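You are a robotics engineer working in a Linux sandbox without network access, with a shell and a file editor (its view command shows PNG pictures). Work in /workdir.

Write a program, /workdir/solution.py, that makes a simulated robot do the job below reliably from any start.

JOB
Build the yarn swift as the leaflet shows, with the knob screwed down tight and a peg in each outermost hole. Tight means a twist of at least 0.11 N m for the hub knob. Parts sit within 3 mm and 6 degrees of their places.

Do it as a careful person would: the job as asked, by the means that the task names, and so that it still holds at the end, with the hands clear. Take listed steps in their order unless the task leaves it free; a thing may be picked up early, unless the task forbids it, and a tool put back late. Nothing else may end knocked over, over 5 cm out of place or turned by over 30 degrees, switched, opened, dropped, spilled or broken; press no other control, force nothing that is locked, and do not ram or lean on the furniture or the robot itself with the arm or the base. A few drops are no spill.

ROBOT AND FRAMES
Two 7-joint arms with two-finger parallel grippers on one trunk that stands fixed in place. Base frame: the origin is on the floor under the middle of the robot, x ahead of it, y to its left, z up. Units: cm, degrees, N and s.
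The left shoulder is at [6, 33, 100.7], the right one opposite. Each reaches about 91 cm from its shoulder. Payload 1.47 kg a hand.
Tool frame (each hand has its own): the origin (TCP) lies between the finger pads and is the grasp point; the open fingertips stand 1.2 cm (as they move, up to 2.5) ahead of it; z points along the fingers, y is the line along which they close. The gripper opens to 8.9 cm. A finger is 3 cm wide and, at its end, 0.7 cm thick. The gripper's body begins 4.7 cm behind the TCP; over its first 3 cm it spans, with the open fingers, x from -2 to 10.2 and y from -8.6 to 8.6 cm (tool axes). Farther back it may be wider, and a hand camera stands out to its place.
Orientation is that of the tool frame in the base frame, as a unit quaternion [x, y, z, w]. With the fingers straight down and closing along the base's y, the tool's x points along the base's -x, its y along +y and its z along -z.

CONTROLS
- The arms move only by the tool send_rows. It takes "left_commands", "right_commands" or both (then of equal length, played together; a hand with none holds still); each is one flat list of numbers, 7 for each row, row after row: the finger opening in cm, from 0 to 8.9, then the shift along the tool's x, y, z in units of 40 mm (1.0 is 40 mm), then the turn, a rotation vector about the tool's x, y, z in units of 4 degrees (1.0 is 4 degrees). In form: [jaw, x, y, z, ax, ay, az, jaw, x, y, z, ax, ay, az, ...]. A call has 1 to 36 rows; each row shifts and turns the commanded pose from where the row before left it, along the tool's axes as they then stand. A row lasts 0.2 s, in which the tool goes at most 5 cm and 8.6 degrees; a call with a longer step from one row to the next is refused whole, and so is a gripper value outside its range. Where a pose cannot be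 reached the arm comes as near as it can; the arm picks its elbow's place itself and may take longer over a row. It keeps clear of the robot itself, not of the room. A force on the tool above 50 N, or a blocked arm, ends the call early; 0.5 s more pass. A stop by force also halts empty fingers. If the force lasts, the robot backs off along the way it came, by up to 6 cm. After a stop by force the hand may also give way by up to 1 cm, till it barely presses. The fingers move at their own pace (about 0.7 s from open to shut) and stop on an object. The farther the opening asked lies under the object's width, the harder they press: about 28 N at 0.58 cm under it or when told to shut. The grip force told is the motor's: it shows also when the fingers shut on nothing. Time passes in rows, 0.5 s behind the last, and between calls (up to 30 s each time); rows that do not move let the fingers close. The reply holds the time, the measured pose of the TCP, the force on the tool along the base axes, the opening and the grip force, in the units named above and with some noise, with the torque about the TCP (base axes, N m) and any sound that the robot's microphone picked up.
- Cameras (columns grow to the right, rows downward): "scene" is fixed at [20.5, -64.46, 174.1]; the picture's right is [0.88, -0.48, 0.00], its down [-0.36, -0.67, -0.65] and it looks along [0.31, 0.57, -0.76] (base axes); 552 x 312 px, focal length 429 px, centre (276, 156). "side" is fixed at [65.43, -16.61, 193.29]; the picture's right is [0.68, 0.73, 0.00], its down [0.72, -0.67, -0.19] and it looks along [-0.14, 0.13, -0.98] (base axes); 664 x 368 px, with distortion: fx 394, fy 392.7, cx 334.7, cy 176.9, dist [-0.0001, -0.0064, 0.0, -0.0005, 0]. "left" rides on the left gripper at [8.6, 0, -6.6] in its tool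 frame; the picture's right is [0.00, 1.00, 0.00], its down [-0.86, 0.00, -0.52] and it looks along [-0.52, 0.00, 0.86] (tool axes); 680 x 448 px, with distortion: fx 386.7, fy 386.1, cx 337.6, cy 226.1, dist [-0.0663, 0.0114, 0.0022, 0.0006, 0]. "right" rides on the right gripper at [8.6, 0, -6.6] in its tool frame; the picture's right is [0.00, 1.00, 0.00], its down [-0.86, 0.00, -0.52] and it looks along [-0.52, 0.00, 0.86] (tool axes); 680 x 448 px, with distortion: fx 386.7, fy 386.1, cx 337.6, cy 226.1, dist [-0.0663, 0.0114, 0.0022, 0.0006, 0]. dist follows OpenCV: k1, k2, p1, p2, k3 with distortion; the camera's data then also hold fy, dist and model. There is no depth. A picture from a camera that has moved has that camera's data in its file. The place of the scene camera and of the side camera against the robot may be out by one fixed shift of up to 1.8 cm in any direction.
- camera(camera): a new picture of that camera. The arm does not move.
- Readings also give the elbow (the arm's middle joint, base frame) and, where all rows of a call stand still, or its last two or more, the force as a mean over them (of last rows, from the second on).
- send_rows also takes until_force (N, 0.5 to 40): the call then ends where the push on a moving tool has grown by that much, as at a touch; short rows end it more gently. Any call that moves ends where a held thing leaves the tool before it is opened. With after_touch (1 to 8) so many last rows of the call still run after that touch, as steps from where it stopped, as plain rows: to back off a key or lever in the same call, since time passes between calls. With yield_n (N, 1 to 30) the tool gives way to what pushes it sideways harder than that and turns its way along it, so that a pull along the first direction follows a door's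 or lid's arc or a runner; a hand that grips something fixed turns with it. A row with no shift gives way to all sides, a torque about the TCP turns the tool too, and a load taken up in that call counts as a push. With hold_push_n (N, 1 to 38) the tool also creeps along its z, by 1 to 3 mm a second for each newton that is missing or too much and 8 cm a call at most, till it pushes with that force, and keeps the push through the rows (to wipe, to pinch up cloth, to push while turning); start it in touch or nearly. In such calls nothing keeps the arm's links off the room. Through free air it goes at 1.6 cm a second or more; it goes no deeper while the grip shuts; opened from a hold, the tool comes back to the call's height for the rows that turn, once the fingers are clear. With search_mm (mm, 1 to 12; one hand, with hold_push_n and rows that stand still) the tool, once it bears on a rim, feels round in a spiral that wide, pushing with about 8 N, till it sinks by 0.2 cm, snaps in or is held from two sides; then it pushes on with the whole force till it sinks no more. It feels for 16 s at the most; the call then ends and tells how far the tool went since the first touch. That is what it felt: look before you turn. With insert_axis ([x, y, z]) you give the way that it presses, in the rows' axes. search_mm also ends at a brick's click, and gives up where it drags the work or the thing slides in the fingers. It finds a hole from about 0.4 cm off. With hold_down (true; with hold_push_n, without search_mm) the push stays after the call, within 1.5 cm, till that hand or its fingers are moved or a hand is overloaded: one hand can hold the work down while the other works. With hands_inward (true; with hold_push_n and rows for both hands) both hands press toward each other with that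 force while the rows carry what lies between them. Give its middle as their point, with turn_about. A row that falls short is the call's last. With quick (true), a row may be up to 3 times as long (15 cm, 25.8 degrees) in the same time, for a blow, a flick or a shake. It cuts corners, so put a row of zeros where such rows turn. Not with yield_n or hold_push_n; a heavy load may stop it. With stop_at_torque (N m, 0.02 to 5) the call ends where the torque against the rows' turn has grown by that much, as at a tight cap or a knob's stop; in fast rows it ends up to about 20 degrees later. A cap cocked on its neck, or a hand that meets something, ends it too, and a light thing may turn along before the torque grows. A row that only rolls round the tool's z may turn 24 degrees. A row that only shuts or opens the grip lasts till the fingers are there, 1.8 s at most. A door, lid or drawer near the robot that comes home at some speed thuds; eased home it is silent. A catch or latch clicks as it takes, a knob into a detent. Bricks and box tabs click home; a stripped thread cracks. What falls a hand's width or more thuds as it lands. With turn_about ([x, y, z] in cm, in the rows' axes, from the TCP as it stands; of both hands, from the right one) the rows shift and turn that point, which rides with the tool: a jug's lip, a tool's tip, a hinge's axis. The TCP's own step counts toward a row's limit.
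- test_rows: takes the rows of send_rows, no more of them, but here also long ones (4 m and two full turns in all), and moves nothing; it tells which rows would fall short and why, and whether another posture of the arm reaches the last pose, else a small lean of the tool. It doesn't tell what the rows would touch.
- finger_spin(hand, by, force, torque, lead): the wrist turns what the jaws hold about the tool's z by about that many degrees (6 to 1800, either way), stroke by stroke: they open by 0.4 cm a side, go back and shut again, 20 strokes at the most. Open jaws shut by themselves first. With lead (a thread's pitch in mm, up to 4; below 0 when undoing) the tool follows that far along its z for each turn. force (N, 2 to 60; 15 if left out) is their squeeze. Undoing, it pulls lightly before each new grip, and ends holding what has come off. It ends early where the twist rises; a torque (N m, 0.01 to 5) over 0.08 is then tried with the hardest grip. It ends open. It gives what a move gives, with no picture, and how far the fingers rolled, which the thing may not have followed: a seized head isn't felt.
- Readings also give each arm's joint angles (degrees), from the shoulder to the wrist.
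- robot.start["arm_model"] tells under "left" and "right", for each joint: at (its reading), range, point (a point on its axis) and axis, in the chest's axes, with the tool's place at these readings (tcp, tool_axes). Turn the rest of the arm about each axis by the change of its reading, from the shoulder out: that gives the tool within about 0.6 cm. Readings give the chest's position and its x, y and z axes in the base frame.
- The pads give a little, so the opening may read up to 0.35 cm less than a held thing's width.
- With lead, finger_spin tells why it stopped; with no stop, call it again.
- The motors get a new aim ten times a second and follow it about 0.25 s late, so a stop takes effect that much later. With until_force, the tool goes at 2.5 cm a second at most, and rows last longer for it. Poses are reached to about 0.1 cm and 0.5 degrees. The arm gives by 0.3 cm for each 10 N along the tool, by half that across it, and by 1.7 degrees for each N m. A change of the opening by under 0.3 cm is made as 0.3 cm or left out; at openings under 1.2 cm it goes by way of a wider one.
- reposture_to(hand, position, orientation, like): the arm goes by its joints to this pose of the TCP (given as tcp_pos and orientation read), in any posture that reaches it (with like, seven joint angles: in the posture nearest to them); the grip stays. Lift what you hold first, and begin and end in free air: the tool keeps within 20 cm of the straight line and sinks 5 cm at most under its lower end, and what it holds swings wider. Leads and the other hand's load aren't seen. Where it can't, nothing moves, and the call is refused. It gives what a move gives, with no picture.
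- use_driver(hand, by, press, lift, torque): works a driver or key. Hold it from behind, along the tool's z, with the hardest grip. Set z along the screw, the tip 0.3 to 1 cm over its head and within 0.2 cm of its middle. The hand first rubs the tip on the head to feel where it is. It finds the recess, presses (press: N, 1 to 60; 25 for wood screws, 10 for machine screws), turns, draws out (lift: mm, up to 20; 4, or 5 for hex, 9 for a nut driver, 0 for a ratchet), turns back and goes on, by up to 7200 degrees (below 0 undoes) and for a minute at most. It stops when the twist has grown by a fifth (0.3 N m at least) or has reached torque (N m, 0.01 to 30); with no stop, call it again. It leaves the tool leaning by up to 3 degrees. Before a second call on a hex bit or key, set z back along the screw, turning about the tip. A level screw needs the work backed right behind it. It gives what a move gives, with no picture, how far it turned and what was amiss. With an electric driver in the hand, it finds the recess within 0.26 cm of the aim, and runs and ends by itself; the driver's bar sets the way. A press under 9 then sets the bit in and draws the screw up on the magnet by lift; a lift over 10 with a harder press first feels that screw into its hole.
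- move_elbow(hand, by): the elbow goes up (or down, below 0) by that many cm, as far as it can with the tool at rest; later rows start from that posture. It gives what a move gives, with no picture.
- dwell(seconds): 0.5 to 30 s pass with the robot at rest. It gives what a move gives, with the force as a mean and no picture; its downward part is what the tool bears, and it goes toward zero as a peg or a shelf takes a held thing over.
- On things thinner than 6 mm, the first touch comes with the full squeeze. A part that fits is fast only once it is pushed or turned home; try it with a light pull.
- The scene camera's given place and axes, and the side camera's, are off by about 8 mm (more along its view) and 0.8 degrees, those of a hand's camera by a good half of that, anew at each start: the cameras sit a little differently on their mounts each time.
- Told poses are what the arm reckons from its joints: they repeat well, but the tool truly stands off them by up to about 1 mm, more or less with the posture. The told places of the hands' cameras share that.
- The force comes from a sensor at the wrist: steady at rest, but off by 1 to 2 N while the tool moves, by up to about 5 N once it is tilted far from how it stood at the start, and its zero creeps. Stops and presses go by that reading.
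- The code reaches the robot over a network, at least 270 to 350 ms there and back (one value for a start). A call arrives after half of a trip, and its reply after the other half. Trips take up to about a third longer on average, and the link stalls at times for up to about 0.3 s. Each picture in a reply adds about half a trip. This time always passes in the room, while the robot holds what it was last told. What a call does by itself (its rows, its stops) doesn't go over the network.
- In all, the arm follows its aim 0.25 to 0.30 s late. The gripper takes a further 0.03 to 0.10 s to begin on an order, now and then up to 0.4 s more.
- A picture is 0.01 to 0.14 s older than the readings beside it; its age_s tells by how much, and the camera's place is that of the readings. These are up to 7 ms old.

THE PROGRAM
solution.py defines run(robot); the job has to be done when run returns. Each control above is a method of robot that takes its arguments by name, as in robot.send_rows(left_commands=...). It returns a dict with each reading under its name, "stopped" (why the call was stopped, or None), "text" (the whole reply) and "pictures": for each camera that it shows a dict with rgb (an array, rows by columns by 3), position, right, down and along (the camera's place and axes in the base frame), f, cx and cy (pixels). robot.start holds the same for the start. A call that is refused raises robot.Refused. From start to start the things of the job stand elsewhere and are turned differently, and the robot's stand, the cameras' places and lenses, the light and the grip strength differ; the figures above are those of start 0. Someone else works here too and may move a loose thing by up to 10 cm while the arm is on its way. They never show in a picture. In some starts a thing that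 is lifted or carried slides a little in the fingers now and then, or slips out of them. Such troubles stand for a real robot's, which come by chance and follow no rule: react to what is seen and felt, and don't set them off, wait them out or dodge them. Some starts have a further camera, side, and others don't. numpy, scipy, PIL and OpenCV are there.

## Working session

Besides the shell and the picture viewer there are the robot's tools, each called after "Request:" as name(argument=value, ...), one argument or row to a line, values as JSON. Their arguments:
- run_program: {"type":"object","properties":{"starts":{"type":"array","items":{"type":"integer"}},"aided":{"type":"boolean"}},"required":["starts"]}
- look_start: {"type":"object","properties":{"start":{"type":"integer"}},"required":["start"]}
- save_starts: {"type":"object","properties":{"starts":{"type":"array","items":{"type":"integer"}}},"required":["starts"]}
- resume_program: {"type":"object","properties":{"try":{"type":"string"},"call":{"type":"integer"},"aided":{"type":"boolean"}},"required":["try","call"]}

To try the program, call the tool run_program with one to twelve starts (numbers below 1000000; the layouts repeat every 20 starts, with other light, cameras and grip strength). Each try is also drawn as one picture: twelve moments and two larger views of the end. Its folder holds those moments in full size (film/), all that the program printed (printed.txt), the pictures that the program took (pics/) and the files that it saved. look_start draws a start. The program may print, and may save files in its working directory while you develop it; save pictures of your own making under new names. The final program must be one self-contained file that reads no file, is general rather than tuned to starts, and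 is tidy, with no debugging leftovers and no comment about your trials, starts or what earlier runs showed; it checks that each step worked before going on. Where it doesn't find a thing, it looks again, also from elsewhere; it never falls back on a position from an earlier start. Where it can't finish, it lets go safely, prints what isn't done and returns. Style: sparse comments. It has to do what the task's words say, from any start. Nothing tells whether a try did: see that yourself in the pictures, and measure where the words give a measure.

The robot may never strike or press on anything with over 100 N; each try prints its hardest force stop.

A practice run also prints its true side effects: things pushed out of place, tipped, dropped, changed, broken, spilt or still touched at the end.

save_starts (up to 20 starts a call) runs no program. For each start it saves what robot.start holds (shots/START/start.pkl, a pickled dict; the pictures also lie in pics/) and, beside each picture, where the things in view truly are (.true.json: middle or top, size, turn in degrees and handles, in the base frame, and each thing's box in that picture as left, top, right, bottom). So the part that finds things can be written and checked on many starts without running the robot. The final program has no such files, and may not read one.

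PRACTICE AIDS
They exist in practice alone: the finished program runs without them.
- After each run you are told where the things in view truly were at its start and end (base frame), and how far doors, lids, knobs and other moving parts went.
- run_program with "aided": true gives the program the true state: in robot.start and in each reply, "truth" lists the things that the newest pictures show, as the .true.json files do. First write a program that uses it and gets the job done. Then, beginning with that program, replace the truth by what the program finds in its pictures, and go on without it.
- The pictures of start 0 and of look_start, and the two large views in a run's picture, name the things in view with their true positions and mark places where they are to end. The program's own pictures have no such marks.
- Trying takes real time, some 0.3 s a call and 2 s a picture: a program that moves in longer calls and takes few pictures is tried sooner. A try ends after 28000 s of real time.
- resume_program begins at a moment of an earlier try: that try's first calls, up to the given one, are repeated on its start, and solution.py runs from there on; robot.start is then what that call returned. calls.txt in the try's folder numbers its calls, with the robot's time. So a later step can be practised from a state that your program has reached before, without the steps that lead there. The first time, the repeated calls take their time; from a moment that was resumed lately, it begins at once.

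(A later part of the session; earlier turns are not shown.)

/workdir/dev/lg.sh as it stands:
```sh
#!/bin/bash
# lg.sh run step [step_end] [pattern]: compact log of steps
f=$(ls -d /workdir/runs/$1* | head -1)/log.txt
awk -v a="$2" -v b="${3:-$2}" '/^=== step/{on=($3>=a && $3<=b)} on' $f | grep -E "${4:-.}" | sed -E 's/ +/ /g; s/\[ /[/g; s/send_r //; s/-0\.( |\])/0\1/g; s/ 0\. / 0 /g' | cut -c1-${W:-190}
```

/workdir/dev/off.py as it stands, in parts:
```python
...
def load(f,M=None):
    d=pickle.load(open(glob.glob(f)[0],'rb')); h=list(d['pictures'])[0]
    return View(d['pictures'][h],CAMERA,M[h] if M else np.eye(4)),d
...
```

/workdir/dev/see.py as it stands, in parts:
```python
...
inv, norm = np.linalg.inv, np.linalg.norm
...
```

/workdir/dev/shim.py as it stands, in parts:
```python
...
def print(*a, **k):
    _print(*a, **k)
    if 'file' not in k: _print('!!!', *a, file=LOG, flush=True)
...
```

```bash
cd /workdir && python - <<'E'
import pickle,glob
d=pickle.load(open(sorted(glob.glob('shots/*/start.pkl'))[0],'rb'))
for h in ('left','right'):
    m=d['arm_model'][h]; print(h,{k:m[k] for k in ('range',)}, m['axis'][:3])
E
grep -E "^=== | l n=" runs/029_start33/log.txt | sed -E 's/ +/ /g; s/F \[[^]]*\]//; s/STOP.*//' | cut -c1-120 | head -70
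```

```text
left {'range': [[-175.0, 175.0], [-116.0, 118.0], [-175.0, 175.0], [-3.0, 181.0], [-175.0, 175.0], [-95.0, 178.0], [-175.0, 175.0]]} [[0.0, 0.0, -1.0], [0.7917, 0.6109, 0.0], [0.3135, -0.4063, -0.8583]]
right {'range': [[-175.0, 175.0], [-116.0, 118.0], [-175.0, 175.0], [-3.0, 181.0], [-175.0, 175.0], [-95.0, 178.0], [-175.0, 175.0]]} [[0.0, 0.0, 1.0], [0.6294, 0.7771, 0.0], [0.1017, -0.0823, 0.9914]]
=== step 0 stand the foot at call 0
 #1 1s send_r l n=1 [44.62, 12.21, 104.62]  open 8.88 j [48, -8, -18, 112, -3, 76, -149] 
 #2 2s send_r l n=3 [44.65, 12.2, 110.66]  open 8.88 j [47, -8, -18, 102, -2, 85, -150] 
 #3 6s repost l n=0 [37.96, 66.04, 107.05]  open 8.88 j [-35, -4, -11, 104, 0, 80, -26] 
 #7 15s send_r l n=9 [47.14, 34.95, 110.73]  open 8.88 j [-19, -34, 12, 133, 12, 54, -12] 
 #9 18s send_r l n=7 [46.98, 10.95, 111.16]  open 8.88 j [-18, -28, 42, 121, 9, 57, 21] 
 #11 22s send_r l n=14 [38.15, 66.03, 106.7]  open 8.88 j [-34, -4, -12, 104, -1, 80, -26] 
 #34 88s send_r l n=17 [44.0, -3.21, 89.12]  open 8.88 j [1, 22, 48, 110, -19, 57, 133] 
 #36 91s send_r l n=9 [44.07, -3.41, 97.76]  open 8.88 j [-11, 20, 63, 102, -19, 70, 74] 
 #38 94s send_r l n=9 [36.13, -4.52, 89.88]  open 8.88 j [-50, 12, 101, 137, -29, 30, 30] 
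 #40 97s send_r l n=6 [51.06, -1.87, 89.87]  open 8.88 j [9, 48, 48, 70, -31, 94, 12] 
 #42 100s send_r l n=9 [43.65, -3.06, 97.84]  open 8.88 j [-21, 31, 80, 102, -32, 74, -38] 
 #44 103s send_r l n=9 [43.85, -2.71, 89.76]  open 8.88 j [-22, 46, 81, 108, -48, 71, -88] 
 #46 105s send_r l n=3 [44.12, -2.84, 86.7]  open 3.52 j [-20, 47, 78, 110, -51, 68, -87] 
 #48 108s send_r l n=9 [44.1, -2.83, 83.2]  open 3.52 j [-18, 50, 74, 111, -55, 65, -85] 
 #49 114s send_r l n=36 [44.18, -2.81, 80.32]  open 3.52 j [-17, 52, 70, 111, -57, 62, -84] 
 #50 117s send_r l n=6 [44.16, -2.84, 88.37]  open 3.52 j [-21, 46, 79, 109, -49, 69, -88] 
=== step 1 put on the spacer at call 50
 #51 123s send_r l n=24 [38.15, 65.91, 107.29]  open 3.52 j [-129, 36, 107, 102, -34, 90, 1] 
=== step 2 put on the washer at call 73
=== step 3 put on the arm with the notch up at call 92
 #94 223s send_r l n=13 [44.95, 19.22, 87.17]  open 4.61 j [-93, 6, 113, 136, -8, 47, 18] 
 #96 225s send_r l n=2 [45.7, 19.26, 87.11]  open 4.61 j [-92, 4, 112, 136, -5, 46, 16] 
 #98 227s send_r l n=3 [45.69, 19.12, 81.55]  open 4.61 j [-97, -12, 117, 138, 18, 38, -1] 
 #99 230s send_r l n=12 [45.7, 19.13, 78.09]  open 4.61 j [-104, -19, 125, 138, 29, 34, -9] 
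 #100 232s send_r l n=1 [45.69, 19.13, 78.1]  open 2.8 j [-104, -19, 125, 138, 29, 34, -9] 
 #101 234s send_r l n=5 [45.72, 19.15, 81.07]  open 2.8 j [-97, -14, 117, 138, 21, 37, -3] 
 #103 238s send_r l n=13 [40.6, -1.96, 88.52]  open 2.8 j [-82, -17, 124, 119, 18, 53, 8] 
 #105 241s send_r l n=3 [40.45, -1.75, 87.1]  open 2.8 j [-82, -18, 124, 120, 19, 51, 7] 
 #107 248s send_r l n=25 [40.44, -1.75, 83.35]  open 2.8 j [-84, -23, 128, 122, 25, 46, 3] 
 #108 249s send_r l n=1 [40.44, -1.75, 83.35]  open 4.03 j [-84, -23, 128, 122, 25, 46, 3] 
 #109 251s send_r l n=5 [40.45, -1.7, 89.35]  open 4.03 j [-80, -15, 122, 119, 16, 54, 9] 
 #110 253s send_r l n=6 [40.17, -1.49, 111.27]  open 8.88 j [-81, 27, 140, 122, -40, 57, 50] 
=== step 4 put on the arm with the notch down at call 111
 #112 256s send_r l n=11 [48.36, 33.71, 88.0]  open 4.56 j [-91, 37, 96, 132, -44, 60, 32] 
 #114 258s send_r l n=2 [47.93, 33.26, 87.05]  open 4.56 j [-90, 37, 95, 133, -44, 59, 32] 
 #116 261s send_r l n=3 [48.0, 33.28, 81.55]  open 4.56 j [-81, 36, 82, 135, -49, 51, 35] 
 #117 264s send_r l n=12 [47.98, 33.25, 78.13]  open 4.56 j [-74, 38, 73, 135, -54, 47, 38] 
 #118 265s send_r l n=1 [47.98, 33.26, 78.14]  open 2.8 j [-75, 38, 74, 135, -54, 47, 38] 
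 #119 267s send_r l n=5 [47.92, 33.32, 81.1]  open 2.8 j [-80, 36, 81, 135, -50, 51, 36] 
 #121 273s send_r l n=20 [45.32, 0.02, 88.58]  open 2.8 j [-27, 51, 84, 110, -54, 73, -39] 
 #123 275s send_r l n=3 [45.32, 0.01, 87.15]  open 2.8 j [-27, 52, 83, 111, -55, 72, -39] 
 #125 282s send_r l n=25 [45.34, 0.01, 83.39]  open 2.8 j [-25, 54, 79, 113, -59, 68, -38] 
 #126 283s send_r l n=1 [45.35, 0.02, 83.38]  open 4.03 j [-25, 54, 79, 113, -59, 68, -38] 
 #127 285s send_r l n=5 [45.39, 0.04, 89.4]  open 4.03 j [-28, 51, 86, 110, -54, 74, -40] 
 #128 289s send_r l n=13 [40.22, -1.59, 111.35]  open 8.88 j [-67, 33, 132, 120, -49, 64, 55] 
=== step 5 screw down the knob at call 129
 #130 294s send_r l n=17 [38.24, 66.01, 107.2]  open 8.88 j [-110, 69, 121, 98, -62, 115, 20] 
=== step 6 put in peg 1 at call 160
=== step 7 put in peg 2 at call 187
=== step 8 put in peg 3 at call 208
 #210 584s send_r l n=16 [35.09, 2.11, 86.65]  open 4.19 j [-38, 52, 95, 130, -56, 70, 55] 
 #211 588s send_r l n=16 [35.16, 2.12, 83.59]  open 4.19 j [-36, 52, 90, 132, -59, 66, 56] 
 #212 590s send_r l n=4 [33.86, -0.28, 83.74]  open 4.19 j [-31, 49, 88, 130, -57, 64, 72] 
 #213 592s send_r l n=4 [33.81, -0.21, 87.69]  open 4.19 j [-35, 48, 95, 129, -52, 68, 70] 
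 #214 595s send_r l n=9 [40.06, -2.15, 111.18]  open 8.88 j [-50, 42, 125, 118, -61, 77, 67] 
 #216 601s send_r l n=17 [37.95, 65.94, 107.39]  open 8.88 j [-102, 79, 130, 97, -71, 127, 24] 
=== step 9 put in peg 4 at call 239
 #241 649s send_r l n=17 [34.54, 0.64, 86.68]  open 4.24 j [-32, 69, 99, 128, -68, 84, 72] 
 #242 653s send_r l n=16 [34.59, 0.62, 83.62]  open 4.24 j [-32, 69, 95, 129, -71, 80, 73] 
 #243 657s send_r l n=16 [42.68, 7.0, 83.65]  open 4.24 j [-41, 78, 96, 125, -76, 88, 1] 
 #244 658s send_r l n=4 [42.63, 6.98, 87.63]  open 4.24 j [-41, 75, 101, 123, -71, 91, 0] 
 #245 661s send_r l n=9 [43.17, 0.42, 111.29]  open 8.88 j [-41, 76, 125, 112, -62, 84, 2] 
 #247 666s send_r l n=16 [37.91, 66.06, 107.03]  open 8.88 j [-104, 78, 128, 97, -69, 125, 24] 
```

```bash
cd /workdir && for x in "029_start32 70 78" "029_start38 110 118"; do set -- $x; awk -v a=$2 -v b=$3 '{if (match($0,/#[0-9]+/)) n=substr($0,RSTART+1,RLENGTH-1)+0} n>=a && n<=b' runs/$1/log.txt | sed -E 's/ +/ /g; s/\[ /[/g' | cut -c1-200; grep -m1 -A12 -E "^board" <(awk -v b=$3 '{if (match($0,/#[0-9]+/)) n=substr($0,RSTART+1,RLENGTH-1)+0} n>b' runs/$1/log.txt) | head -8 | cut -c1-130; echo; done
```

```text
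#70 look r in hover [41.72 -8.03 86.79] hd 59.8 tilt 0.0
 refit spacer [42.2 -8.7 75.41] hd 0.0 tilt 0.0 d [0.47 -0.59 0.6 ] [-0. -0.01 0. ] sc 268 su 0.86 h 1 true [42.0, -8.8] z 75.3 yaw 45.0 tilt 0
 refit spacer [42.19 -8.72 75.38] hd -0.0 tilt 0.0 d [-0. -0.02 0. ] [-0. -0. -0.] sc 265 su 0.85 h 1 true [42.0, -8.8] z 75.3 yaw 45.0 tilt 0
 #71 162s send_r r n=2 [42.01, -8.83, 83.2] F [0.0, -0.1, 0.1] open 6.2 j [46, 6, -13, 135, 2, 40, -27] 
#72 look r in hover [42.22 -8.75 83.2 ] hd 59.8 tilt 0.1
 refit spacer [42.19 -8.74 75.35] hd -0.0 tilt 0.0 d [-0.01 -0.02 -0.03] [-0.01 -0.01 -0. ] sc 341 su 0.93 h 1 true [42.0, -8.8] z 75.3 yaw 45.0 tilt 0
 refit spacer [42.19 -8.73 75.37] hd -0.0 tilt 0.0 d [0.01 0.01 -0.01] [-0. -0.01 -0. ] sc 338 su 0.92 h 1 true [42.0, -8.8] z 75.3 yaw 45.0 tilt 0
 #73 164s send_r r n=2 [42.0, -8.83, 81.8] F [0.3, -0.2, 0.1] open 6.2 j [46, 8, -12, 135, 2, 38, -28] 
 #74 167s send_r r n=12 [41.98, -8.77, 78.14] F [0.2, -0.1, 0.0] open 6.2 j [50, 13, -15, 136, 6, 32, -31] 
 #75 169s send_r r n=1 [41.98, -8.78, 78.15] F [0.1, -0.2, -0.1] open 0.0 j [50, 13, -15, 136, 6, 32, -31] 
 #76 170s send_r r n=1 [41.98, -8.78, 78.15] F [0.1, -0.2, -0.1] open 6.11 j [50, 13, -15, 136, 6, 32, -31] 
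!!! Trying to put on the spacer: the fingers did not close on the spacer
 #77 172s send_r r n=1 [41.98, -8.78, 78.15] F [0.2, -0.2, -0.1] open 7.33 j [50, 13, -15, 136, 6, 32, -31] 
 #78 174s send_r r n=10 [42.0, -8.93, 110.42] F [0.3, 0.0, 0.6] open 7.33 j [48, -8, -13, 103, -2, 85, -25] 
board [56.72 -4.24 75.38] hd 0.0 tilt 0.0
    foot []
    spacer ['[ 44.71 -14.76  75.66] hd 0.0 tilt 0.0']
    washer ['[ 46.93 -37.5   76.05] hd -0.0 tilt 0.0']
    arm with the notch up ['[57.56 20.35 75.19] hd 179.5 tilt 0.1']
    arm with the notch down ['[57.46 28.11 75.25] hd 179.1 tilt 0.4']
    knob ['[ 38.34 -30.89  75.65] hd 0.0 tilt 0.0']
    peg ['[ 56.56 -29.43  75.7 ] hd 0.0 tilt 0.0', '[ 64.47 -29.65  75.54] hd -0.0 tilt 0.0', '[ 56.52 -37.65  75.49] hd 0.0 tilt 

 #110 256s send_r l n=11 [40.94, 27.28, 86.91] F [0.3, 0.5, 0.2] open 4.54 j [-32, -18, 41, 148, 16, 47, 15] 
#111 look l in hover [41.05 27.29 86.89] hd 18.5 tilt 0.2
 refit tch up [44.47 28.86 75.23] hd -161.3 tilt 0.0 d [-0.22 -0.32 0.68] [0. 0.33 0.34] sc 756 su 0.32 h 4 true [44.5, 28.9] z 75.3 yaw -161.0 tilt 0
 refit tch up [44.52 28.87 75.32] hd -161.4 tilt 0.1 d [-0.05 0. -0.01] [0. 0.09 -0.05] sc 763 su 0.32 h 4 true [44.5, 28.9] z 75.3 yaw -161.0 tilt 0
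 #112 258s send_r l n=2 [41.06, 27.81, 87.17] F [0.3, 0.3, 0.0] open 4.54 j [-34, -19, 43, 148, 17, 47, 14] 
#113 look l in hover [41.15 27.8 87.14] hd 18.5 tilt 0.2
 refit tch up [44.5 28.89 75.33] hd -161.4 tilt 0.2 d [0.01 -0.02 0.01] [0. 0.14 0.01] sc 758 su 0.33 h 4 true [44.5, 28.9] z 75.3 yaw -161.0 tilt 0
 refit tch up [44.51 28.89 75.33] hd -161.4 tilt 0.1 d [-0.01 0. -0.01] [0. 0.06 0.01] sc 761 su 0.33 h 4 true [44.5, 28.9] z 75.3 yaw -161.0 tilt 0
 #114 260s send_r l n=3 [41.02, 27.69, 81.69] F [0.1, 0.5, 0.3] open 4.54 j [-37, -8, 47, 152, 11, 34, 19] 
 #115 263s send_r l n=12 [40.98, 27.7, 78.18] F [0.5, 0.5, 0.3] open 4.54 j [-39, 0, 48, 153, -1, 27, 28] 
 #116 265s send_r l n=1 [40.97, 27.69, 78.19] F [0.4, 0.4, 0.1] open 0.0 j [-39, 0, 48, 153, -1, 27, 28] 
 #117 267s send_r l n=1 [40.97, 27.69, 78.19] F [0.5, 0.6, 0.3] open 4.64 j [-39, 0, 48, 153, -1, 27, 28] 
!!! Trying to put on the arm with the notch up: the fingers did not close on the arm with the notch up
 #118 268s send_r l n=1 [40.97, 27.68, 78.19] F [0.6, 0.3, 0.3] open 5.82 j [-39, 0, 48, 153, -1, 27, 28] 
board [45.7  13.7  75.34] hd 0.0 tilt 0.0
    foot []
    spacer []
    washer []
    arm with the notch up ['[46.6  35.75 75.27] hd -161.8 tilt 0.1']
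    arm with the notch down ['[46.48 46.69 75.17] hd 179.4 tilt 0.2']
    knob ['[62.33  0.84 74.71] hd -0.0 tilt 0.0']
    peg ['[ 45.32 -11.13  75.59] hd 0.0 tilt 0.0', '[ 53.24 -11.35  75.28] hd -0.0 tilt 0.0', '[ 45.26 -19.08  75.58] hd 0.0 tilt 
```

```bash
cd /workdir && awk '{if (match($0,/#[0-9]+/)) n=substr($0,RSTART+1,RLENGTH-1)+0} (n>=143 && n<=150) || (n>=186 && n<=200) || (n>=217 && n<=225)' runs/029_start36/log.txt | sed -E 's/ +/ /g; s/\[ /[/g' | cut -c1-200 | grep -v "see_hub"
```

```text
#143 look l in hover [48.38 36.3 87.07] hd -0.7 tilt 0.2
 refit tch up [51.92 36.29 75.25] hd 179.4 tilt 0.2 d [0.02 -0.02 -0.02] [0. 0.14 0.06] sc 744 su 0.31 h 4 true [52.0, 36.3] z 75.3 yaw 179.0 tilt 0
 refit tch up [51.95 36.29 75.27] hd 179.4 tilt 0.1 d [-0.02 0. -0.01] [0. 0.08 0. ] sc 740 su 0.30 h 4 true [52.0, 36.3] z 75.3 yaw 179.0 tilt 0
 #144 364s send_r l n=3 [48.36, 36.39, 81.6] F [0.1, 0.1, -0.3] open 4.61 j [-85, 44, 84, 133, -55, 56, 34] 
 #145 367s send_r l n=12 [48.42, 36.4, 78.18] F [0.3, 0.0, 0.1] open 4.61 j [-80, 45, 76, 133, -59, 52, 36] 
 #146 369s send_r l n=1 [48.4, 36.41, 78.2] F [0.1, -0.7, -0.1] open 2.82 j [-80, 45, 77, 133, -60, 53, 37] 
 #147 370s send_r l n=5 [48.34, 36.38, 81.14] F [-0.3, -0.1, -1.4] open 2.82 j [-84, 43, 82, 133, -56, 56, 34] 
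#148 look l in pick [48.34 36.35 81.07] hd -0.7 tilt 0.2
 HELD tch up [3.56 0.02 1.96] tilt 0
 in_hand tch up [51.88 36.34 78.17] hd -0.7 tilt 0.1 d [0. 0.02 0. ] [-0.03 -0.09 -0.04] sc 534 su 0.04 h 2 true [51.9, 36.3] z 78.2 yaw 179.0 tilt 0
 in_hand tch up [51.88 36.34 78.17] hd -0.7 tilt 0.1 d [-0.4 0.02 0. ] [-0.02 -0.1 -0.04] sc 528 su 0.04 h 2 true [51.9, 36.3] z 78.2 yaw 179.0 tilt 0
 in_hand tch up [51.88 36.34 78.18] hd -0.7 tilt 0.1 d [0.01 0.02 -0.39] [-0.01 -0.09 -0. ] sc 529 su 0.04 h 2 true [51.9, 36.3] z 78.2 yaw 179.0 tilt 0
 in_hand tch up [51.88 36.34 78.17] hd -0.7 tilt 0.1 d [0.4 0.02 0. ] [-0.02 -0.09 -0.04] sc 534 su 0.04 h 2 true [51.9, 36.3] z 78.2 yaw 179.0 tilt 0
 in_hand tch up [51.88 36.34 78.17] hd -0.7 tilt 0.1 d [0. 0.02 0.4 ] [-0.02 -0.09 -0.04] sc 529 su 0.04 h 2 true [51.9, 36.3] z 78.2 yaw 179.0 tilt 0
 in_hand tch up [51.89 36.34 78.18] hd -0.7 tilt 0.1 d [0.01 0.02 0. ] [-0.03 -0.11 -0.04] sc 534 su 0.04 h 2 true [51.9, 36.3] z 78.2 yaw 179.0 tilt 0
!!! ODD STOP stopped in row 6 (left hand): the held thing left the tool; the commanded pose is now the measured one
 #149 374s send_r l n=19 [47.44, 33.44, 88.88] F [0.0, 0.0, -0.3] open 0.0 j [-92, 42, 99, 132, -46, 65, 30] STOP stopped in row 6 (left hand): the held thing 
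!!! Trying to put on the arm with the notch up: the arm with the notch up slipped out of the fingers
 #150 375s send_r l n=1 [47.44, 33.47, 88.86] F [0.3, 0.1, -0.4] open 1.22 j [-92, 42, 99, 132, -46, 65, 30] 
#186 look l in align [38.75 2.28 87.07] hd -50.3 tilt 5.4
 HELD tch up [3.51 0. 1.44] tilt 2
 in_hand tch up [40.9 -0.26 84.29] hd -50.2 tilt 1.3 d [-0.02 0. 0.05] [-0.01 -1.45 0.02] sc 417 su 0.03 h 2 true [40.9, -0.3] z 83.8 yaw 130.0 tilt 2
 in_hand tch up [40.94 -0.31 84.33] hd -50.2 tilt 1.2 d [-0.35 0. 0.1 ] [-0.01 -1.42 0.02] sc 499 su 0.04 h 2 true [40.9, -0.3] z 83.8 yaw 130.0 tilt 2
 in_hand tch up [40.92 -0.28 84.33] hd -50.2 tilt 1.2 d [0.01 0.01 -0.3 ] [-0.02 -1.37 0.02] sc 447 su 0.04 h 1 true [40.9, -0.3] z 83.8 yaw 130.0 tilt 2
 in_hand tch up [40.92 -0.28 84.33] hd -50.2 tilt 1.2 d [0.41 0. 0.1 ] [-0.01 -1.39 0.02] sc 469 su 0.04 h 1 true [40.9, -0.3] z 83.8 yaw 130.0 tilt 2
 in_hand tch up [40.94 -0.3 84.32] hd -50.2 tilt 1.2 d [0.04 0. 0.49] [-0.01 -1.43 0.02] sc 491 su 0.04 h 2 true [40.9, -0.3] z 83.8 yaw 130.0 tilt 2
 in_hand tch up [40.92 -0.28 84.32] hd -50.2 tilt 2.0 d [0.01 0. 0.09] [-0.02 -2.16 0. ] sc 584 su 0.05 h 3 true [40.9, -0.3] z 83.8 yaw 130.0 tilt 2
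 #187 454s send_r l n=2 [38.85, 2.2, 87.0] F [-0.1, -0.4, 0.2] open 2.82 j [1, 12, 44, 122, -10, 58, 1] 
#188 look l in align [38.77 2.12 86.98] hd -49.8 tilt 7.4
 HELD tch up [3.5 -0. 1.34] tilt 2
 in_hand tch up [40.88 -0.36 84.18] hd -49.8 tilt 2.0 d [-0. -0. 0.06] [-0.01 -2. -0.01] sc 486 su 0.04 h 3 true [40.9, -0.4] z 83.6 yaw 130.0 tilt 2
 in_hand tch up [40.94 -0.42 84.22] hd -49.8 tilt 1.9 d [-0.32 -0. 0.09] [0.04 -1.98 -0.01] sc 557 su 0.05 h 3 true [40.9, -0.4] z 83.6 yaw 130.0 tilt 2
 in_hand tch up [40.91 -0.38 84.24] hd -49.8 tilt 1.4 d [0.03 -0. -0.28] [-0.02 -1.45 -0. ] sc 411 su 0.04 h 1 true [40.9, -0.4] z 83.6 yaw 130.0 tilt 2
 in_hand tch up [40.81 -0.19 83.98] hd -49.5 tilt 0.8 d [0.22 0.05 -0.15] [-0.03 -0.8 0.33] sc 360 su 0.03 h 1 true [40.9, -0.4] z 83.6 yaw 130.0 tilt 2
 in_hand tch up [40.94 -0.41 84.21] hd -49.8 tilt 1.9 d [0.08 0. 0.49] [0.04 -1.96 -0.01] sc 538 su 0.04 h 3 true [40.9, -0.4] z 83.6 yaw 130.0 tilt 2
 in_hand tch up [40.9 -0.37 84.23] hd -49.8 tilt 2.4 d [0.02 -0. 0.1 ] [-0.02 -2.38 -0.04] sc 608 su 0.05 h 3 true [40.9, -0.4] z 83.6 yaw 130.0 tilt 2
 #189 456s send_r l n=2 [38.8, 2.2, 87.22] F [0.1, -0.5, -0.7] open 2.82 j [2, 14, 44, 119, -12, 62, 2] 
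#190 look l in align [38.81 2.15 87.14] hd -50.2 tilt 10.0
 HELD tch up [3.42 0.04 1.27] tilt 2
 in_hand tch up [40.86 -0.26 84.31] hd -50.2 tilt 1.7 d [0.01 0. 0.06] [-0. -1.86 0.05] sc 554 su 0.05 h 3 true [40.8, -0.3] z 83.8 yaw 130.0 tilt 2
 in_hand tch up [40.88 -0.28 84.33] hd -50.3 tilt 1.7 d [-0.36 0. 0.08] [-0.02 -1.88 0.04] sc 603 su 0.05 h 3 true [40.8, -0.3] z 83.8 yaw 130.0 tilt 2
 in_hand tch up [40.91 -0.32 84.43] hd -50.3 tilt 0.3 d [0.09 0. -0.21] [-0.02 -0.46 0.03] sc 410 su 0.04 h 1 true [40.8, -0.3] z 83.8 yaw 130.0 tilt 2
 in_hand tch up [40.8 -0.14 84.17] hd -50.0 tilt 1.1 d [0.28 0.03 -0.07] [-0.04 -1.29 0.25] sc 429 su 0.03 h 3 true [40.8, -0.3] z 83.8 yaw 130.0 tilt 2
 in_hand tch up [40.89 -0.29 84.33] hd -50.3 tilt 1.7 d [0.05 0. 0.48] [-0.01 -1.85 0.04] sc 592 su 0.05 h 3 true [40.8, -0.3] z 83.8 yaw 130.0 tilt 2
 in_hand tch up [40.88 -0.28 84.34] hd -50.3 tilt 1.9 d [0.03 0. 0.09] [-0.02 -2.1 0. ] sc 625 su 0.05 h 3 true [40.8, -0.3] z 83.8 yaw 130.0 tilt 2
 #191 462s send_r l n=26 [38.88, 2.19, 84.92] F [0.1, 0.6, -0.9] open 2.82 j [4, 17, 42, 120, -14, 58, 4] STOP stopped in row 17 (left hand): FORCE; the com
 #192 465s send_r l n=6 [38.83, 2.22, 84.23] F [0.5, -0.5, 0.4] open 2.82 j [3, 17, 42, 122, -14, 56, 4] STOP stopped in row 6 (left hand): it sank and bears again, or is held from two sides; the comm
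 #193 467s send_r l n=5 [38.78, 2.19, 87.43] F [-0.1, -0.1, -1.4] open 2.82 j [2, 13, 44, 120, -11, 60, 2] 
#194 look l in align [38.8 2.13 87.37] hd -50.4 tilt 9.0
 HELD tch up [3.26 -0.05 0.98] tilt 11
 in_hand tch up [40.57 -0.1 84.58] hd -52.1 tilt 3.1 d [-0.37 -0.08 0.01] [0.01 -0.44 -1.75] sc 260 su 0.03 h 0 true [40.8, -0.2] z 81.7 yaw 130.0 tilt 11
 in_hand tch up [41.12 -0.6 85.51] hd -50.7 tilt 2.9 d [0.01 0.02 0.89] [-0. -0.19 -0.42] sc 150 su 0.01 h 1 true [40.8, -0.2] z 81.7 yaw 130.0 tilt 11
 in_hand tch up [40.92 -0.27 84.87] hd -48.7 tilt 3.2 d [-0. 0.07 -0.13] [0. -0.48 1.6 ] sc 305 su 0.03 h 0 true [40.8, -0.2] z 81.7 yaw 130.0 tilt 11
 in_hand tch up [40.85 -0.31 85.03] hd -51.8 tilt 3.0 d [0.4 -0.01 0.44] [0.02 -0.34 -1.51] sc 385 su 0.04 h 1 true [40.8, -0.2] z 81.7 yaw 130.0 tilt 11
 in_hand tch up [40.46 -0.03 84.44] hd -52.0 tilt 3.1 d [-0.49 -0.12 0.26] [0. -0.41 -1.66] sc 234 su 0.02 h 0 true [40.8, -0.2] z 81.7 yaw 130.0 tilt 11
 in_hand tch up [44.01 -4.12 85.98] hd -50.3 tilt 15.8 d [4.99 -0. 1.16] [0. -13.08 -0.01] sc 189 su 0.02 h 0 true [40.8, -0.2] z 81.7 yaw 130.0 tilt 11
 #195 469s send_r l n=2 [38.83, 2.14, 86.73] F [-0.4, -0.1, -1.3] open 2.82 j [4, 16, 42, 117, -13, 64, 5] 
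#196 look l in align [38.84 2.05 86.71] hd -48.5 tilt 11.7
 HELD tch up [3.31 -0.05 0.96] tilt 8
 in_hand tch up [41.06 -0.33 84.38] hd -50.4 tilt 0.7 d [0.17 0.07 0.16] [-0. -0.42 -0.31] sc 212 su 0.02 h 0 true [40.9, -0.2] z 81.7 yaw 131.0 tilt 8
 in_hand tch up [41.21 -0.44 84.6 ] hd -50.4 tilt 0.4 d [-0.04 0.11 0.37] [-0. -0.13 -0.36] sc 309 su 0.03 h 0 true [40.9, -0.2] z 81.7 yaw 131.0 tilt 8
 in_hand tch up [41.25 -0.47 84.66] hd -50.4 tilt 0.4 d [0.41 0.12 0.03] [-0. -0.13 -0.35] sc 316 su 0.03 h 0 true [40.9, -0.2] z 81.7 yaw 131.0 tilt 8
 in_hand tch up [41.16 -0.41 84.53] hd -50.4 tilt 0.5 d [0.7 0.1 0.31] [-0. -0.14 -0.35] sc 311 su 0.03 h 0 true [40.9, -0.2] z 81.7 yaw 131.0 tilt 8
 in_hand tch up [40.81 -0.16 84.05] hd -50.4 tilt 0.4 d [-0.12 -0.01 0.23] [0.01 -0.1 -0.36] sc 280 su 0.03 h 1 true [40.9, -0.2] z 81.7 yaw 131.0 tilt 8
 in_hand tch up [43.06 -2.68 84.57] hd -50.1 tilt 14.5 d [3.26 0.09 0.33] [0.01 -14.15 -0.06] sc 220 su 0.03 h 0 true [40.9, -0.2] z 81.7 yaw 131.0 tilt 8
!!! Trying to put on the arm with the notch up: the arm with the notch up is not seen in the fingers
 #197 475s send_r l n=21 [48.4, 36.26, 80.37] F [-0.1, -0.3, -1.5] open 2.82 j [-23, 16, 20, 126, -8, 52, 3] 
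 #198 478s send_r l n=19 [48.46, 36.34, 78.93] F [0.0, 0.0, 0.3] open 2.82 j [-23, 18, 20, 126, -9, 50, 3] STOP stopped in row 12 (left hand): FORCE; the com
 #199 480s send_r l n=1 [48.45, 36.34, 78.94] F [0.0, -0.1, -0.4] open 4.54 j [-23, 18, 20, 126, -9, 50, 3] 
 #200 482s send_r l n=5 [48.46, 36.29, 84.93] F [-0.1, -0.4, -0.3] open 4.54 j [-24, 10, 20, 124, -5, 58, 0] 
 #217 523s send_r l n=10 [47.89, 36.13, 86.96] F [0.0, 0.3, 0.0] open 4.54 j [-34, -2, 30, 136, 1, 46, -4] 
#218 look l in hover [47.92 36.14 86.92] hd 0.7 tilt 0.0
 refit tch up [51.47 36.36 75.3 ] hd 0.8 tilt 0.2 d [-0.03 0.12 0.15] [-0. -0.18 0.19] sc 751 su 0.30 h 4 true [51.5, 36.4] z 75.3 yaw -179.0 tilt 0
 refit tch up [51.47 36.36 75.28] hd 0.8 tilt 0.0 d [-0. 0. -0.01] [-0. -0.05 -0. ] sc 754 su 0.31 h 4 true [51.5, 36.4] z 75.3 yaw -179.0 tilt 0
 #219 525s send_r l n=2 [47.87, 36.4, 87.19] F [0.1, 0.1, -0.4] open 4.54 j [-34, -2, 30, 136, 1, 46, -5] 
#220 look l in hover [47.89 36.31 87.12] hd 0.7 tilt 0.0
 refit tch up [51.44 36.32 75.26] hd 0.7 tilt 0.2 d [-0.03 -0.04 -0.02] [-0. -0.14 -0.06] sc 746 su 0.31 h 4 true [51.5, 36.4] z 75.3 yaw -179.0 tilt 0
 refit tch up [51.46 36.32 75.27] hd 0.7 tilt 0.1 d [0.02 -0. -0.01] [-0. -0.07 0. ] sc 744 su 0.31 h 4 true [51.5, 36.4] z 75.3 yaw -179.0 tilt 0
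 #221 528s send_r l n=3 [47.88, 36.28, 81.59] F [0.2, -0.1, -0.3] open 4.54 j [-34, 6, 29, 138, -5, 36, 0] 
 #222 531s send_r l n=12 [47.92, 36.3, 78.15] F [0.5, 0.1, -0.5] open 4.54 j [-32, 12, 27, 139, -10, 31, 4] 
 #223 532s send_r l n=1 [47.92, 36.31, 78.17] F [0.6, 0.1, -0.1] open 2.82 j [-32, 12, 27, 139, -10, 31, 4] 
!!! ODD STOP stopped in row 5 (left hand): the held thing left the tool; the commanded pose is now the measured one
 #224 534s send_r l n=5 [47.9, 36.33, 81.21] F [0.1, 0.0, -0.4] open 0.0 j [-33, 7, 28, 138, -6, 36, 0] STOP stopped in row 5 (left hand): the held thing 
!!! Trying to put on the arm with the notch up: the arm with the notch up slipped out of the fingers
 #225 536s send_r l n=1 [47.9, 36.33, 81.21] F [0.0, -0.1, -0.5] open 1.22 j [-33, 7, 28, 138, -6, 36, 0] 
```

```bash
cd /workdir && awk '{if (match($0,/#[0-9]+/)) n=substr($0,RSTART+1,RLENGTH-1)+0} (n>=169 && n<=186) || (n>=240 && n<=262)' runs/029_start36/log.txt | sed -E 's/ +/ /g; s/\[ /[/g' | cut -c1-200 | grep -v "see_hub\|in_hand\|refit"
```

```text
#169 look l in hover [47.99 36.35 87.1 ] hd -0.8 tilt 0.0
 #170 429s send_r l n=2 [47.87, 36.36, 87.0] F [0.2, -0.4, -0.1] open 4.61 j [-24, -2, 19, 136, 1, 46, -6] 
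#171 look l in hover [47.91 36.34 87.01] hd -0.8 tilt 0.0
 #172 431s send_r l n=3 [47.89, 36.27, 81.65] F [-0.1, 0.0, -0.3] open 4.61 j [-23, 6, 19, 138, -3, 36, -3] 
 #173 434s send_r l n=12 [47.94, 36.38, 78.01] F [0.4, -0.1, 0.1] open 4.61 j [-22, 11, 17, 139, -7, 30, 0] 
 #174 436s send_r l n=1 [47.95, 36.37, 78.02] F [0.2, 0.3, 0.3] open 2.82 j [-22, 11, 17, 139, -7, 30, 0] 
 #175 438s send_r l n=5 [47.9, 36.31, 81.05] F [0.0, -0.1, -1.1] open 2.82 j [-23, 7, 18, 138, -4, 35, -2] 
#176 look l in pick [47.92 36.29 81.03] hd -0.8 tilt 0.0
 HELD tch up [3.58 -0.06 1.82] tilt 0
 #177 443s send_r l n=19 [38.61, 2.38, 88.13] F [0.2, -0.2, -1.2] open 2.82 j [3, 3, 40, 130, -2, 48, -5] 
#178 look l in align [38.6 2.35 88.07] hd -50.0 tilt 0.0
 HELD tch up [3.58 0. 1.78] tilt 0
 #179 445s send_r l n=2 [38.62, 2.44, 86.99] F [-0.1, -0.2, -0.2] open 2.82 j [3, 4, 40, 131, -3, 46, -4] 
#180 look l in align [38.67 2.36 86.96] hd -50.1 tilt 0.5
 HELD tch up [3.6 -0.02 1.69] tilt 2
 #181 448s send_r l n=2 [38.57, 2.48, 87.02] F [-0.3, -0.2, -0.3] open 2.82 j [4, 5, 40, 129, -5, 48, -3] 
#182 look l in align [38.59 2.4 86.99] hd -50.1 tilt 1.2
 HELD tch up [3.59 -0.04 1.62] tilt 2
 #183 450s send_r l n=2 [38.7, 2.34, 87.04] F [-0.1, -0.6, 0.0] open 2.82 j [0, 8, 45, 127, -8, 51, -1] 
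#184 look l in align [38.7 2.28 87. ] hd -49.7 tilt 3.1
 HELD tch up [3.48 -0. 1.61] tilt 2
 #185 452s send_r l n=2 [38.75, 2.34, 87.12] F [0.1, -0.3, -0.5] open 2.82 j [0, 10, 44, 124, -9, 55, 0] 
#186 look l in align [38.75 2.28 87.07] hd -50.3 tilt 5.4
 HELD tch up [3.51 0. 1.44] tilt 2
 #240 571s send_r r n=6 [56.7, -22.22, 111.26] F [0.4, 0.0, -0.1] open 8.9 j [1, -12, 12, 114, -4, 52, 15] 
#241 look r in survey [56.7 -22.12 111.26] hd 0.2 tilt 25.9
board [51.62 10.82 75.28] hd 0.0 tilt 0.0
 foot []
 spacer []
 washer []
 arm with the notch up ['[51.38 36.29 75.07] hd 0.7 tilt 0.1']
 arm with the notch down ['[52.07 44.17 75.12] hd -0.9 tilt 0.3']
 knob ['[60.78 -8.22 74.72] hd -0.0 tilt 0.0']
 peg ['[50.98 -13.66 75.52] hd 0.0 tilt 0.0', '[58.89 -13.61 74.78] hd -0.0 tilt 0.0', '[50.88 -21.61 75.58] hd -0.0 tilt 0.0', '[58.82 -21.78 75.47] hd -0.0 tilt 0.0']
 #242 582s send_r r n=12 [38.06, -66.08, 107.18] F [0.6, -0.2, 0.0] open 8.9 j [-19, -4, -26, 104, -2, 80, -25] 
 #243 585s send_r l n=10 [47.76, 36.22, 87.02] F [-0.1, -0.1, -0.1] open 4.61 j [-20, -2, 16, 136, 1, 45, -5] 
#244 look l in hover [47.77 36.15 86.98] hd 0.7 tilt 0.5
 #245 587s send_r l n=2 [47.7, 36.37, 87.14] F [0.0, -0.1, -0.5] open 4.61 j [-20, -2, 16, 136, 0, 46, -4] 
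#246 look l in hover [47.69 36.31 87.12] hd 0.7 tilt 0.1
 #247 590s send_r l n=3 [47.73, 36.28, 81.63] F [-0.3, -0.1, -0.3] open 4.61 j [-20, 5, 16, 139, -3, 36, -2] 
 #248 593s send_r l n=12 [47.79, 36.33, 78.17] F [0.0, -0.4, -0.4] open 4.61 j [-19, 11, 14, 139, -6, 30, 0] 
 #249 594s send_r l n=1 [47.76, 36.35, 78.15] F [-0.2, -0.3, 0.0] open 2.82 j [-19, 11, 14, 139, -6, 30, 0] 
 #250 596s send_r l n=5 [47.79, 36.37, 81.19] F [0.0, 0.2, -1.4] open 2.82 j [-20, 6, 15, 139, -3, 36, -2] 
#251 look l in pick [47.79 36.31 81.12] hd 0.7 tilt 0.2
 HELD tch up [3.61 -0.04 1.91] tilt 0
 #252 602s send_r l n=19 [38.42, 2.22, 88.45] F [0.0, 0.1, -1.4] open 2.82 j [2, 3, 42, 129, -2, 49, 0] 
#253 look l in align [38.41 2.17 88.41] hd -44.8 tilt 0.1
 HELD tch up [3.58 -0.09 2.11] tilt 1
 #254 604s send_r l n=2 [38.37, 2.32, 87.2] F [0.2, -0.4, -1.6] open 2.82 j [2, 4, 42, 130, -4, 47, 2] 
#255 look l in align [38.37 2.27 87.13] hd -44.8 tilt 0.2
 HELD tch up [3.53 -0.03 2.04] tilt 1
 #256 606s send_r l n=2 [38.25, 2.23, 87.2] F [0.3, 0.0, -1.4] open 2.82 j [2, 3, 42, 131, -4, 46, 1] 
#257 look l in align [38.27 2.17 87.15] hd -45.3 tilt 0.9
 HELD tch up [3.57 0.02 2.11] tilt 0
 #258 608s send_r l n=2 [38.39, 2.31, 87.24] F [-0.5, -0.2, -1.0] open 2.82 j [2, 3, 42, 131, -2, 46, 0] 
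#259 look l in align [38.37 2.23 87.17] hd -44.8 tilt 0.9
 HELD tch up [3.55 -0. 2.03] tilt 1
 #260 613s send_r l n=25 [38.38, 2.29, 85.33] F [-0.3, 0.0, -1.2] open 2.82 j [2, 6, 41, 132, -5, 43, 2] STOP stopped in row 15 (left hand): FORCE; the com
 #261 618s send_r l n=6 [38.36, 2.35, 83.44] F [0.3, -0.1, 0.6] open 2.82 j [3, 8, 40, 134, -8, 39, 5] STOP stopped in row 6 (left hand): it sank and bears again, or is held from two sides; the comman
 #262 619s send_r l n=1 [38.37, 2.34, 83.44] F [0.6, 0.1, -0.3] open 3.97 j [3, 8, 40, 134, -8, 39, 5] 
```

```bash
cd /workdir && W=170 dev/lg.sh 029_start36 0 0 "board|foot \[|peg \[|touched|!!!|in pick|HELD" | head -30; for d in runs/029_* runs/018_* runs/016_* runs/019_*; do python - $d <<'E'
import sys,pickle,numpy as np
sys.path.insert(0,'/workdir/dev')
try: s,n,d=pickle.load(open(sys.argv[1]+'/state_3.pkl','rb'))
except Exception as e: print(sys.argv[1],'--'); sys.exit()
h=d['hub'][:2,3]
print(sys.argv[1],h.round(1),'pegs',sorted(round(float(np.linalg.norm(T[:2,3]-h)),1) for T in d['loose']['peg']),'knob',[round(float(np.linalg.norm(T[:2,3]-h)),1) for T in d['loose']['knob']])
E
done
```

```text
board [51.64 10.82 75. ] hd 0.0 tilt 0.0
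 foot ['[53.03 14.41 74.61] hd 0.0 tilt 0.0']
 peg ['[51.03 -13.76 75.08] hd 0.0 tilt 0.0', '[59.32 -13.86 75.24] hd 0.0 tilt 0.0', '[51.89 -21.35 75.21] hd -0.0 tilt 0.0', '[59.22 -22.53 75.91] hd -0.0 tilt 0.0']
 refit foot [52.65 14.12 74.59] hd 0.0 tilt 0.0 d [-0.38 -0.29 -0.02] [-0.01 -0.01 0 ] sc 516 su 0.80 h 0 true [52.2, 14.3] z 75.3 yaw -133.0 tilt 0
 refit foot [52.63 14.11 74.6 ] hd 0.0 tilt 0.0 d [-0.02 -0.02 0.01] [0 -0.01 0 ] sc 529 su 0.82 h 0 true [52.2, 14.3] z 75.3 yaw -133.0 tilt 0
#52 look l in touch_foot [52.6 14.12 85.58] hd -44.8 tilt 0.1
 refit foot [52.64 14.11 74.61] hd 0.0 tilt 0.0 d [0. 0 0.01] [-0.01 -0.02 0 ] sc 523 su 0.69 h 0 true [52.2, 14.3] z 75.3 yaw -133.0 tilt 0
 touched floor [52.64 14.11 75.27] hd -45.0 tilt 0.0
 refit foot [40.71 0.6 76.16] hd -55.0 tilt 0.0 d [3.36 -6.37 0.89] [0.01 0.01 0 ] sc 552 su 0.74 h 0 true [41.3, 0.0] z 75.3 yaw -139.0 tilt 0
 refit foot [41.39 0.81 76.2 ] hd -55.0 tilt 0.0 d [0.22 0.68 0.03] [0. 0 0] sc 403 su 0.79 h 0 true [41.3, 0.0] z 75.3 yaw -139.0 tilt 0
 refit foot [41.68 0.12 76.32] hd -55.0 tilt 0.0 d [0.73 -0.16 0.13] [0 0 0] sc 564 su 0.85 h 0 true [41.3, 0.0] z 75.3 yaw -139.0 tilt 0
 refit foot [42.08 0.57 75.92] hd -55.0 tilt 0.0 d [-0.14 0.59 -0.4 ] [0.02 0.01 0 ] sc 504 su 0.81 h 0 true [41.3, 0.0] z 75.3 yaw -139.0 tilt 0
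 refit foot [41.8 -0.39 76.18] hd -55.0 tilt 0.0 d [0.62 -0.79 0.26] [0 0 0] sc 404 su 0.79 h 0 true [41.3, 0.0] z 75.3 yaw -139.0 tilt 0
 refit foot [41.11 -0.64 76.17] hd -55.0 tilt 0.0 d [-0.18 -0.71 0 ] [0 -0.01 0 ] sc 587 su 0.88 h 0 true [41.3, 0.0] z 75.3 yaw -139.0 tilt 0
#76 look r in touch_foot [41.18 -0.59 87.31] hd -73.6 tilt 0.2
 refit foot [41.14 -0.63 76.21] hd -55.0 tilt 0.0 d [0.01 0.03 0.04] [-0.01 -0.02 0 ] sc 594 su 0.79 h 0 true [41.3, 0.0] z 75.3 yaw -139.0 tilt 0
 touched floor [41.14 -0.63 75.31] hd -73.5 tilt 0.0
 refit foot [41.16 0.47 74.6 ] hd 0.0 tilt 0.0 d [-0.07 0.36 -0.71] [0.01 0.01 0 ] sc 542 su 0.83 h 0 true [41.3, 0.0] z 75.3 yaw -139.0 tilt 0
 refit foot [41.59 0.33 74.56] hd 0.0 tilt 0.0 d [0.43 -0.14 -0.04] [0 0 0.] sc 424 su 0.82 h 0 true [41.3, 0.0] z 75.3 yaw -139.0 tilt 0
 refit foot [41.76 -0.21 74.8 ] hd 0.0 tilt 0.0 d [0.17 -0.54 0.24] [0 -0.01 0 ] sc 580 su 0.86 h 0 true [41.3, 0.0] z 75.3 yaw -139.0 tilt 0
 refit foot [41.49 0 74.43] hd 0.0 tilt 0.0 d [-0.27 0.21 -0.37] [-0.03 -0.04 0 ] sc 390 su 0.66 h 0 true [41.3, 0.0] z 75.3 yaw -139.0 tilt 0
 refit foot [41.35 -0.49 74.57] hd 0.0 tilt 0.0 d [-0.15 -0.49 0.14] [0. 0 0] sc 426 su 0.82 h 0 true [41.3, 0.0] z 75.3 yaw -139.0 tilt 0
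 refit foot [40.89 -0.3 74.6 ] hd 0.0 tilt 0.1 d [-0.45 0.2 0.03] [-0.01 0 0 ] sc 568 su 0.85 h 0 true [41.3, 0.0] z 75.3 yaw -139.0 tilt 0
#94 look l in touch_foot [40.89 -0.3 85.64] hd -163.4 tilt 0.0
 refit foot [40.9 -0.29 74.61] hd -0.0 tilt 0.1 d [0.01 0.01 0 ] [-0.02 0.02 0 ] sc 471 su 0.63 h 0 true [41.3, 0.0] z 75.3 yaw -139.0 tilt 0
 touched floor [40.9 -0.29 75.28] hd -163.0 tilt 0.0
runs/029_start24 [42.9  9.6] pegs [22.6, 26.8, 30.6, 33.7] knob [31.4]
runs/029_start32 [48.   2.7] pegs [33.6, 36.6, 41.4, 43.8] knob [35.1]
runs/029_start33 [44.  -3.4] pegs [22.7, 26.6, 30.3, 33.4] knob [15.0]
runs/029_start34 [41.7 12.5] pegs [20.8, 22.5, 29.1, 30.1] knob [11.5]
runs/029_start35 [47.8  3.2] pegs [23.7, 27.6, 31.3, 34.5] knob [13.7]
runs/029_start36 [40.9 -0.3] pegs [16.9, 22.9, 23.8, 28.9] knob [22.2]
runs/029_start37 [47.4 -2.1] pegs [22.6, 23.8, 30.5, 31.2] knob [18.6]
runs/029_start38 [38.9  9.6] pegs [22.0, 25.7, 29.7, 32.6] knob [25.2]
runs/029_start39 [44.1  4.7] pegs [23.5, 26.1, 31.5, 34.5] knob [18.0]
runs/018_start10 [48.2  8.3] pegs [23.8, 27.9, 31.3, 34.6] knob [37.9]
runs/018_start11 [34.  11.9] pegs [23.3, 26.9, 30.9, 33.7] knob [41.7]
runs/018_start12 [48.1  3.6] pegs [34.1, 37.3, 42.1, 44.7] knob [35.6]
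runs/018_start13 [44.1 -3.2] pegs [23.2, 26.8, 30.9, 33.6] knob [15.1]
runs/018_start14 [41.9 12.2] pegs [21.1, 21.6, 29.1, 29.2] knob [11.6]
runs/018_start15 [47.5  3.6] pegs [23.5, 27.4, 31.0, 34.1] knob [13.7]
runs/018_start16 [43.7  7.6] pegs [23.1, 26.6, 30.1, 33.7] knob [23.9]
runs/018_start17 [45.9 -3. ] pegs [22.6, 24.2, 30.4, 31.7] knob [19.0]
runs/018_start18 [38.7 10.3] pegs [22.9, 26.8, 30.8, 33.8] knob [26.1]
runs/016_start0 [48.   1.9] pegs [22.3, 26.4, 30.6, 33.5] knob [22.9]
runs/016_start1 [36.9 14.1] pegs [21.0, 25.3, 28.4, 31.7] knob [20.8]
runs/016_start3 [38.9  9.9] pegs [22.7, 24.6, 30.6, 32.3] knob [21.1]
runs/016_start4 [44.1  7.7] pegs [20.9, 24.8, 28.4, 31.3] knob [28.8]
runs/016_start5 [34.2 10.3] pegs [33.3, 35.9, 41.4, 43.5] knob [48.9]
runs/016_start6 [47.4 -2. ] pegs [22.5, 24.9, 30.6, 32.2] knob [14.9]
runs/019_start10 [48.   0.7] pegs [17.1, 22.4, 24.2, 28.1] knob [31.4]
runs/019_start17 [39.7 -4.3] pegs [22.3, 25.9, 30.1, 32.9] knob [24.0]
runs/019_start19 [49.1  6.6] pegs [23.6, 25.5, 31.8, 33.2] knob [22.1]
```

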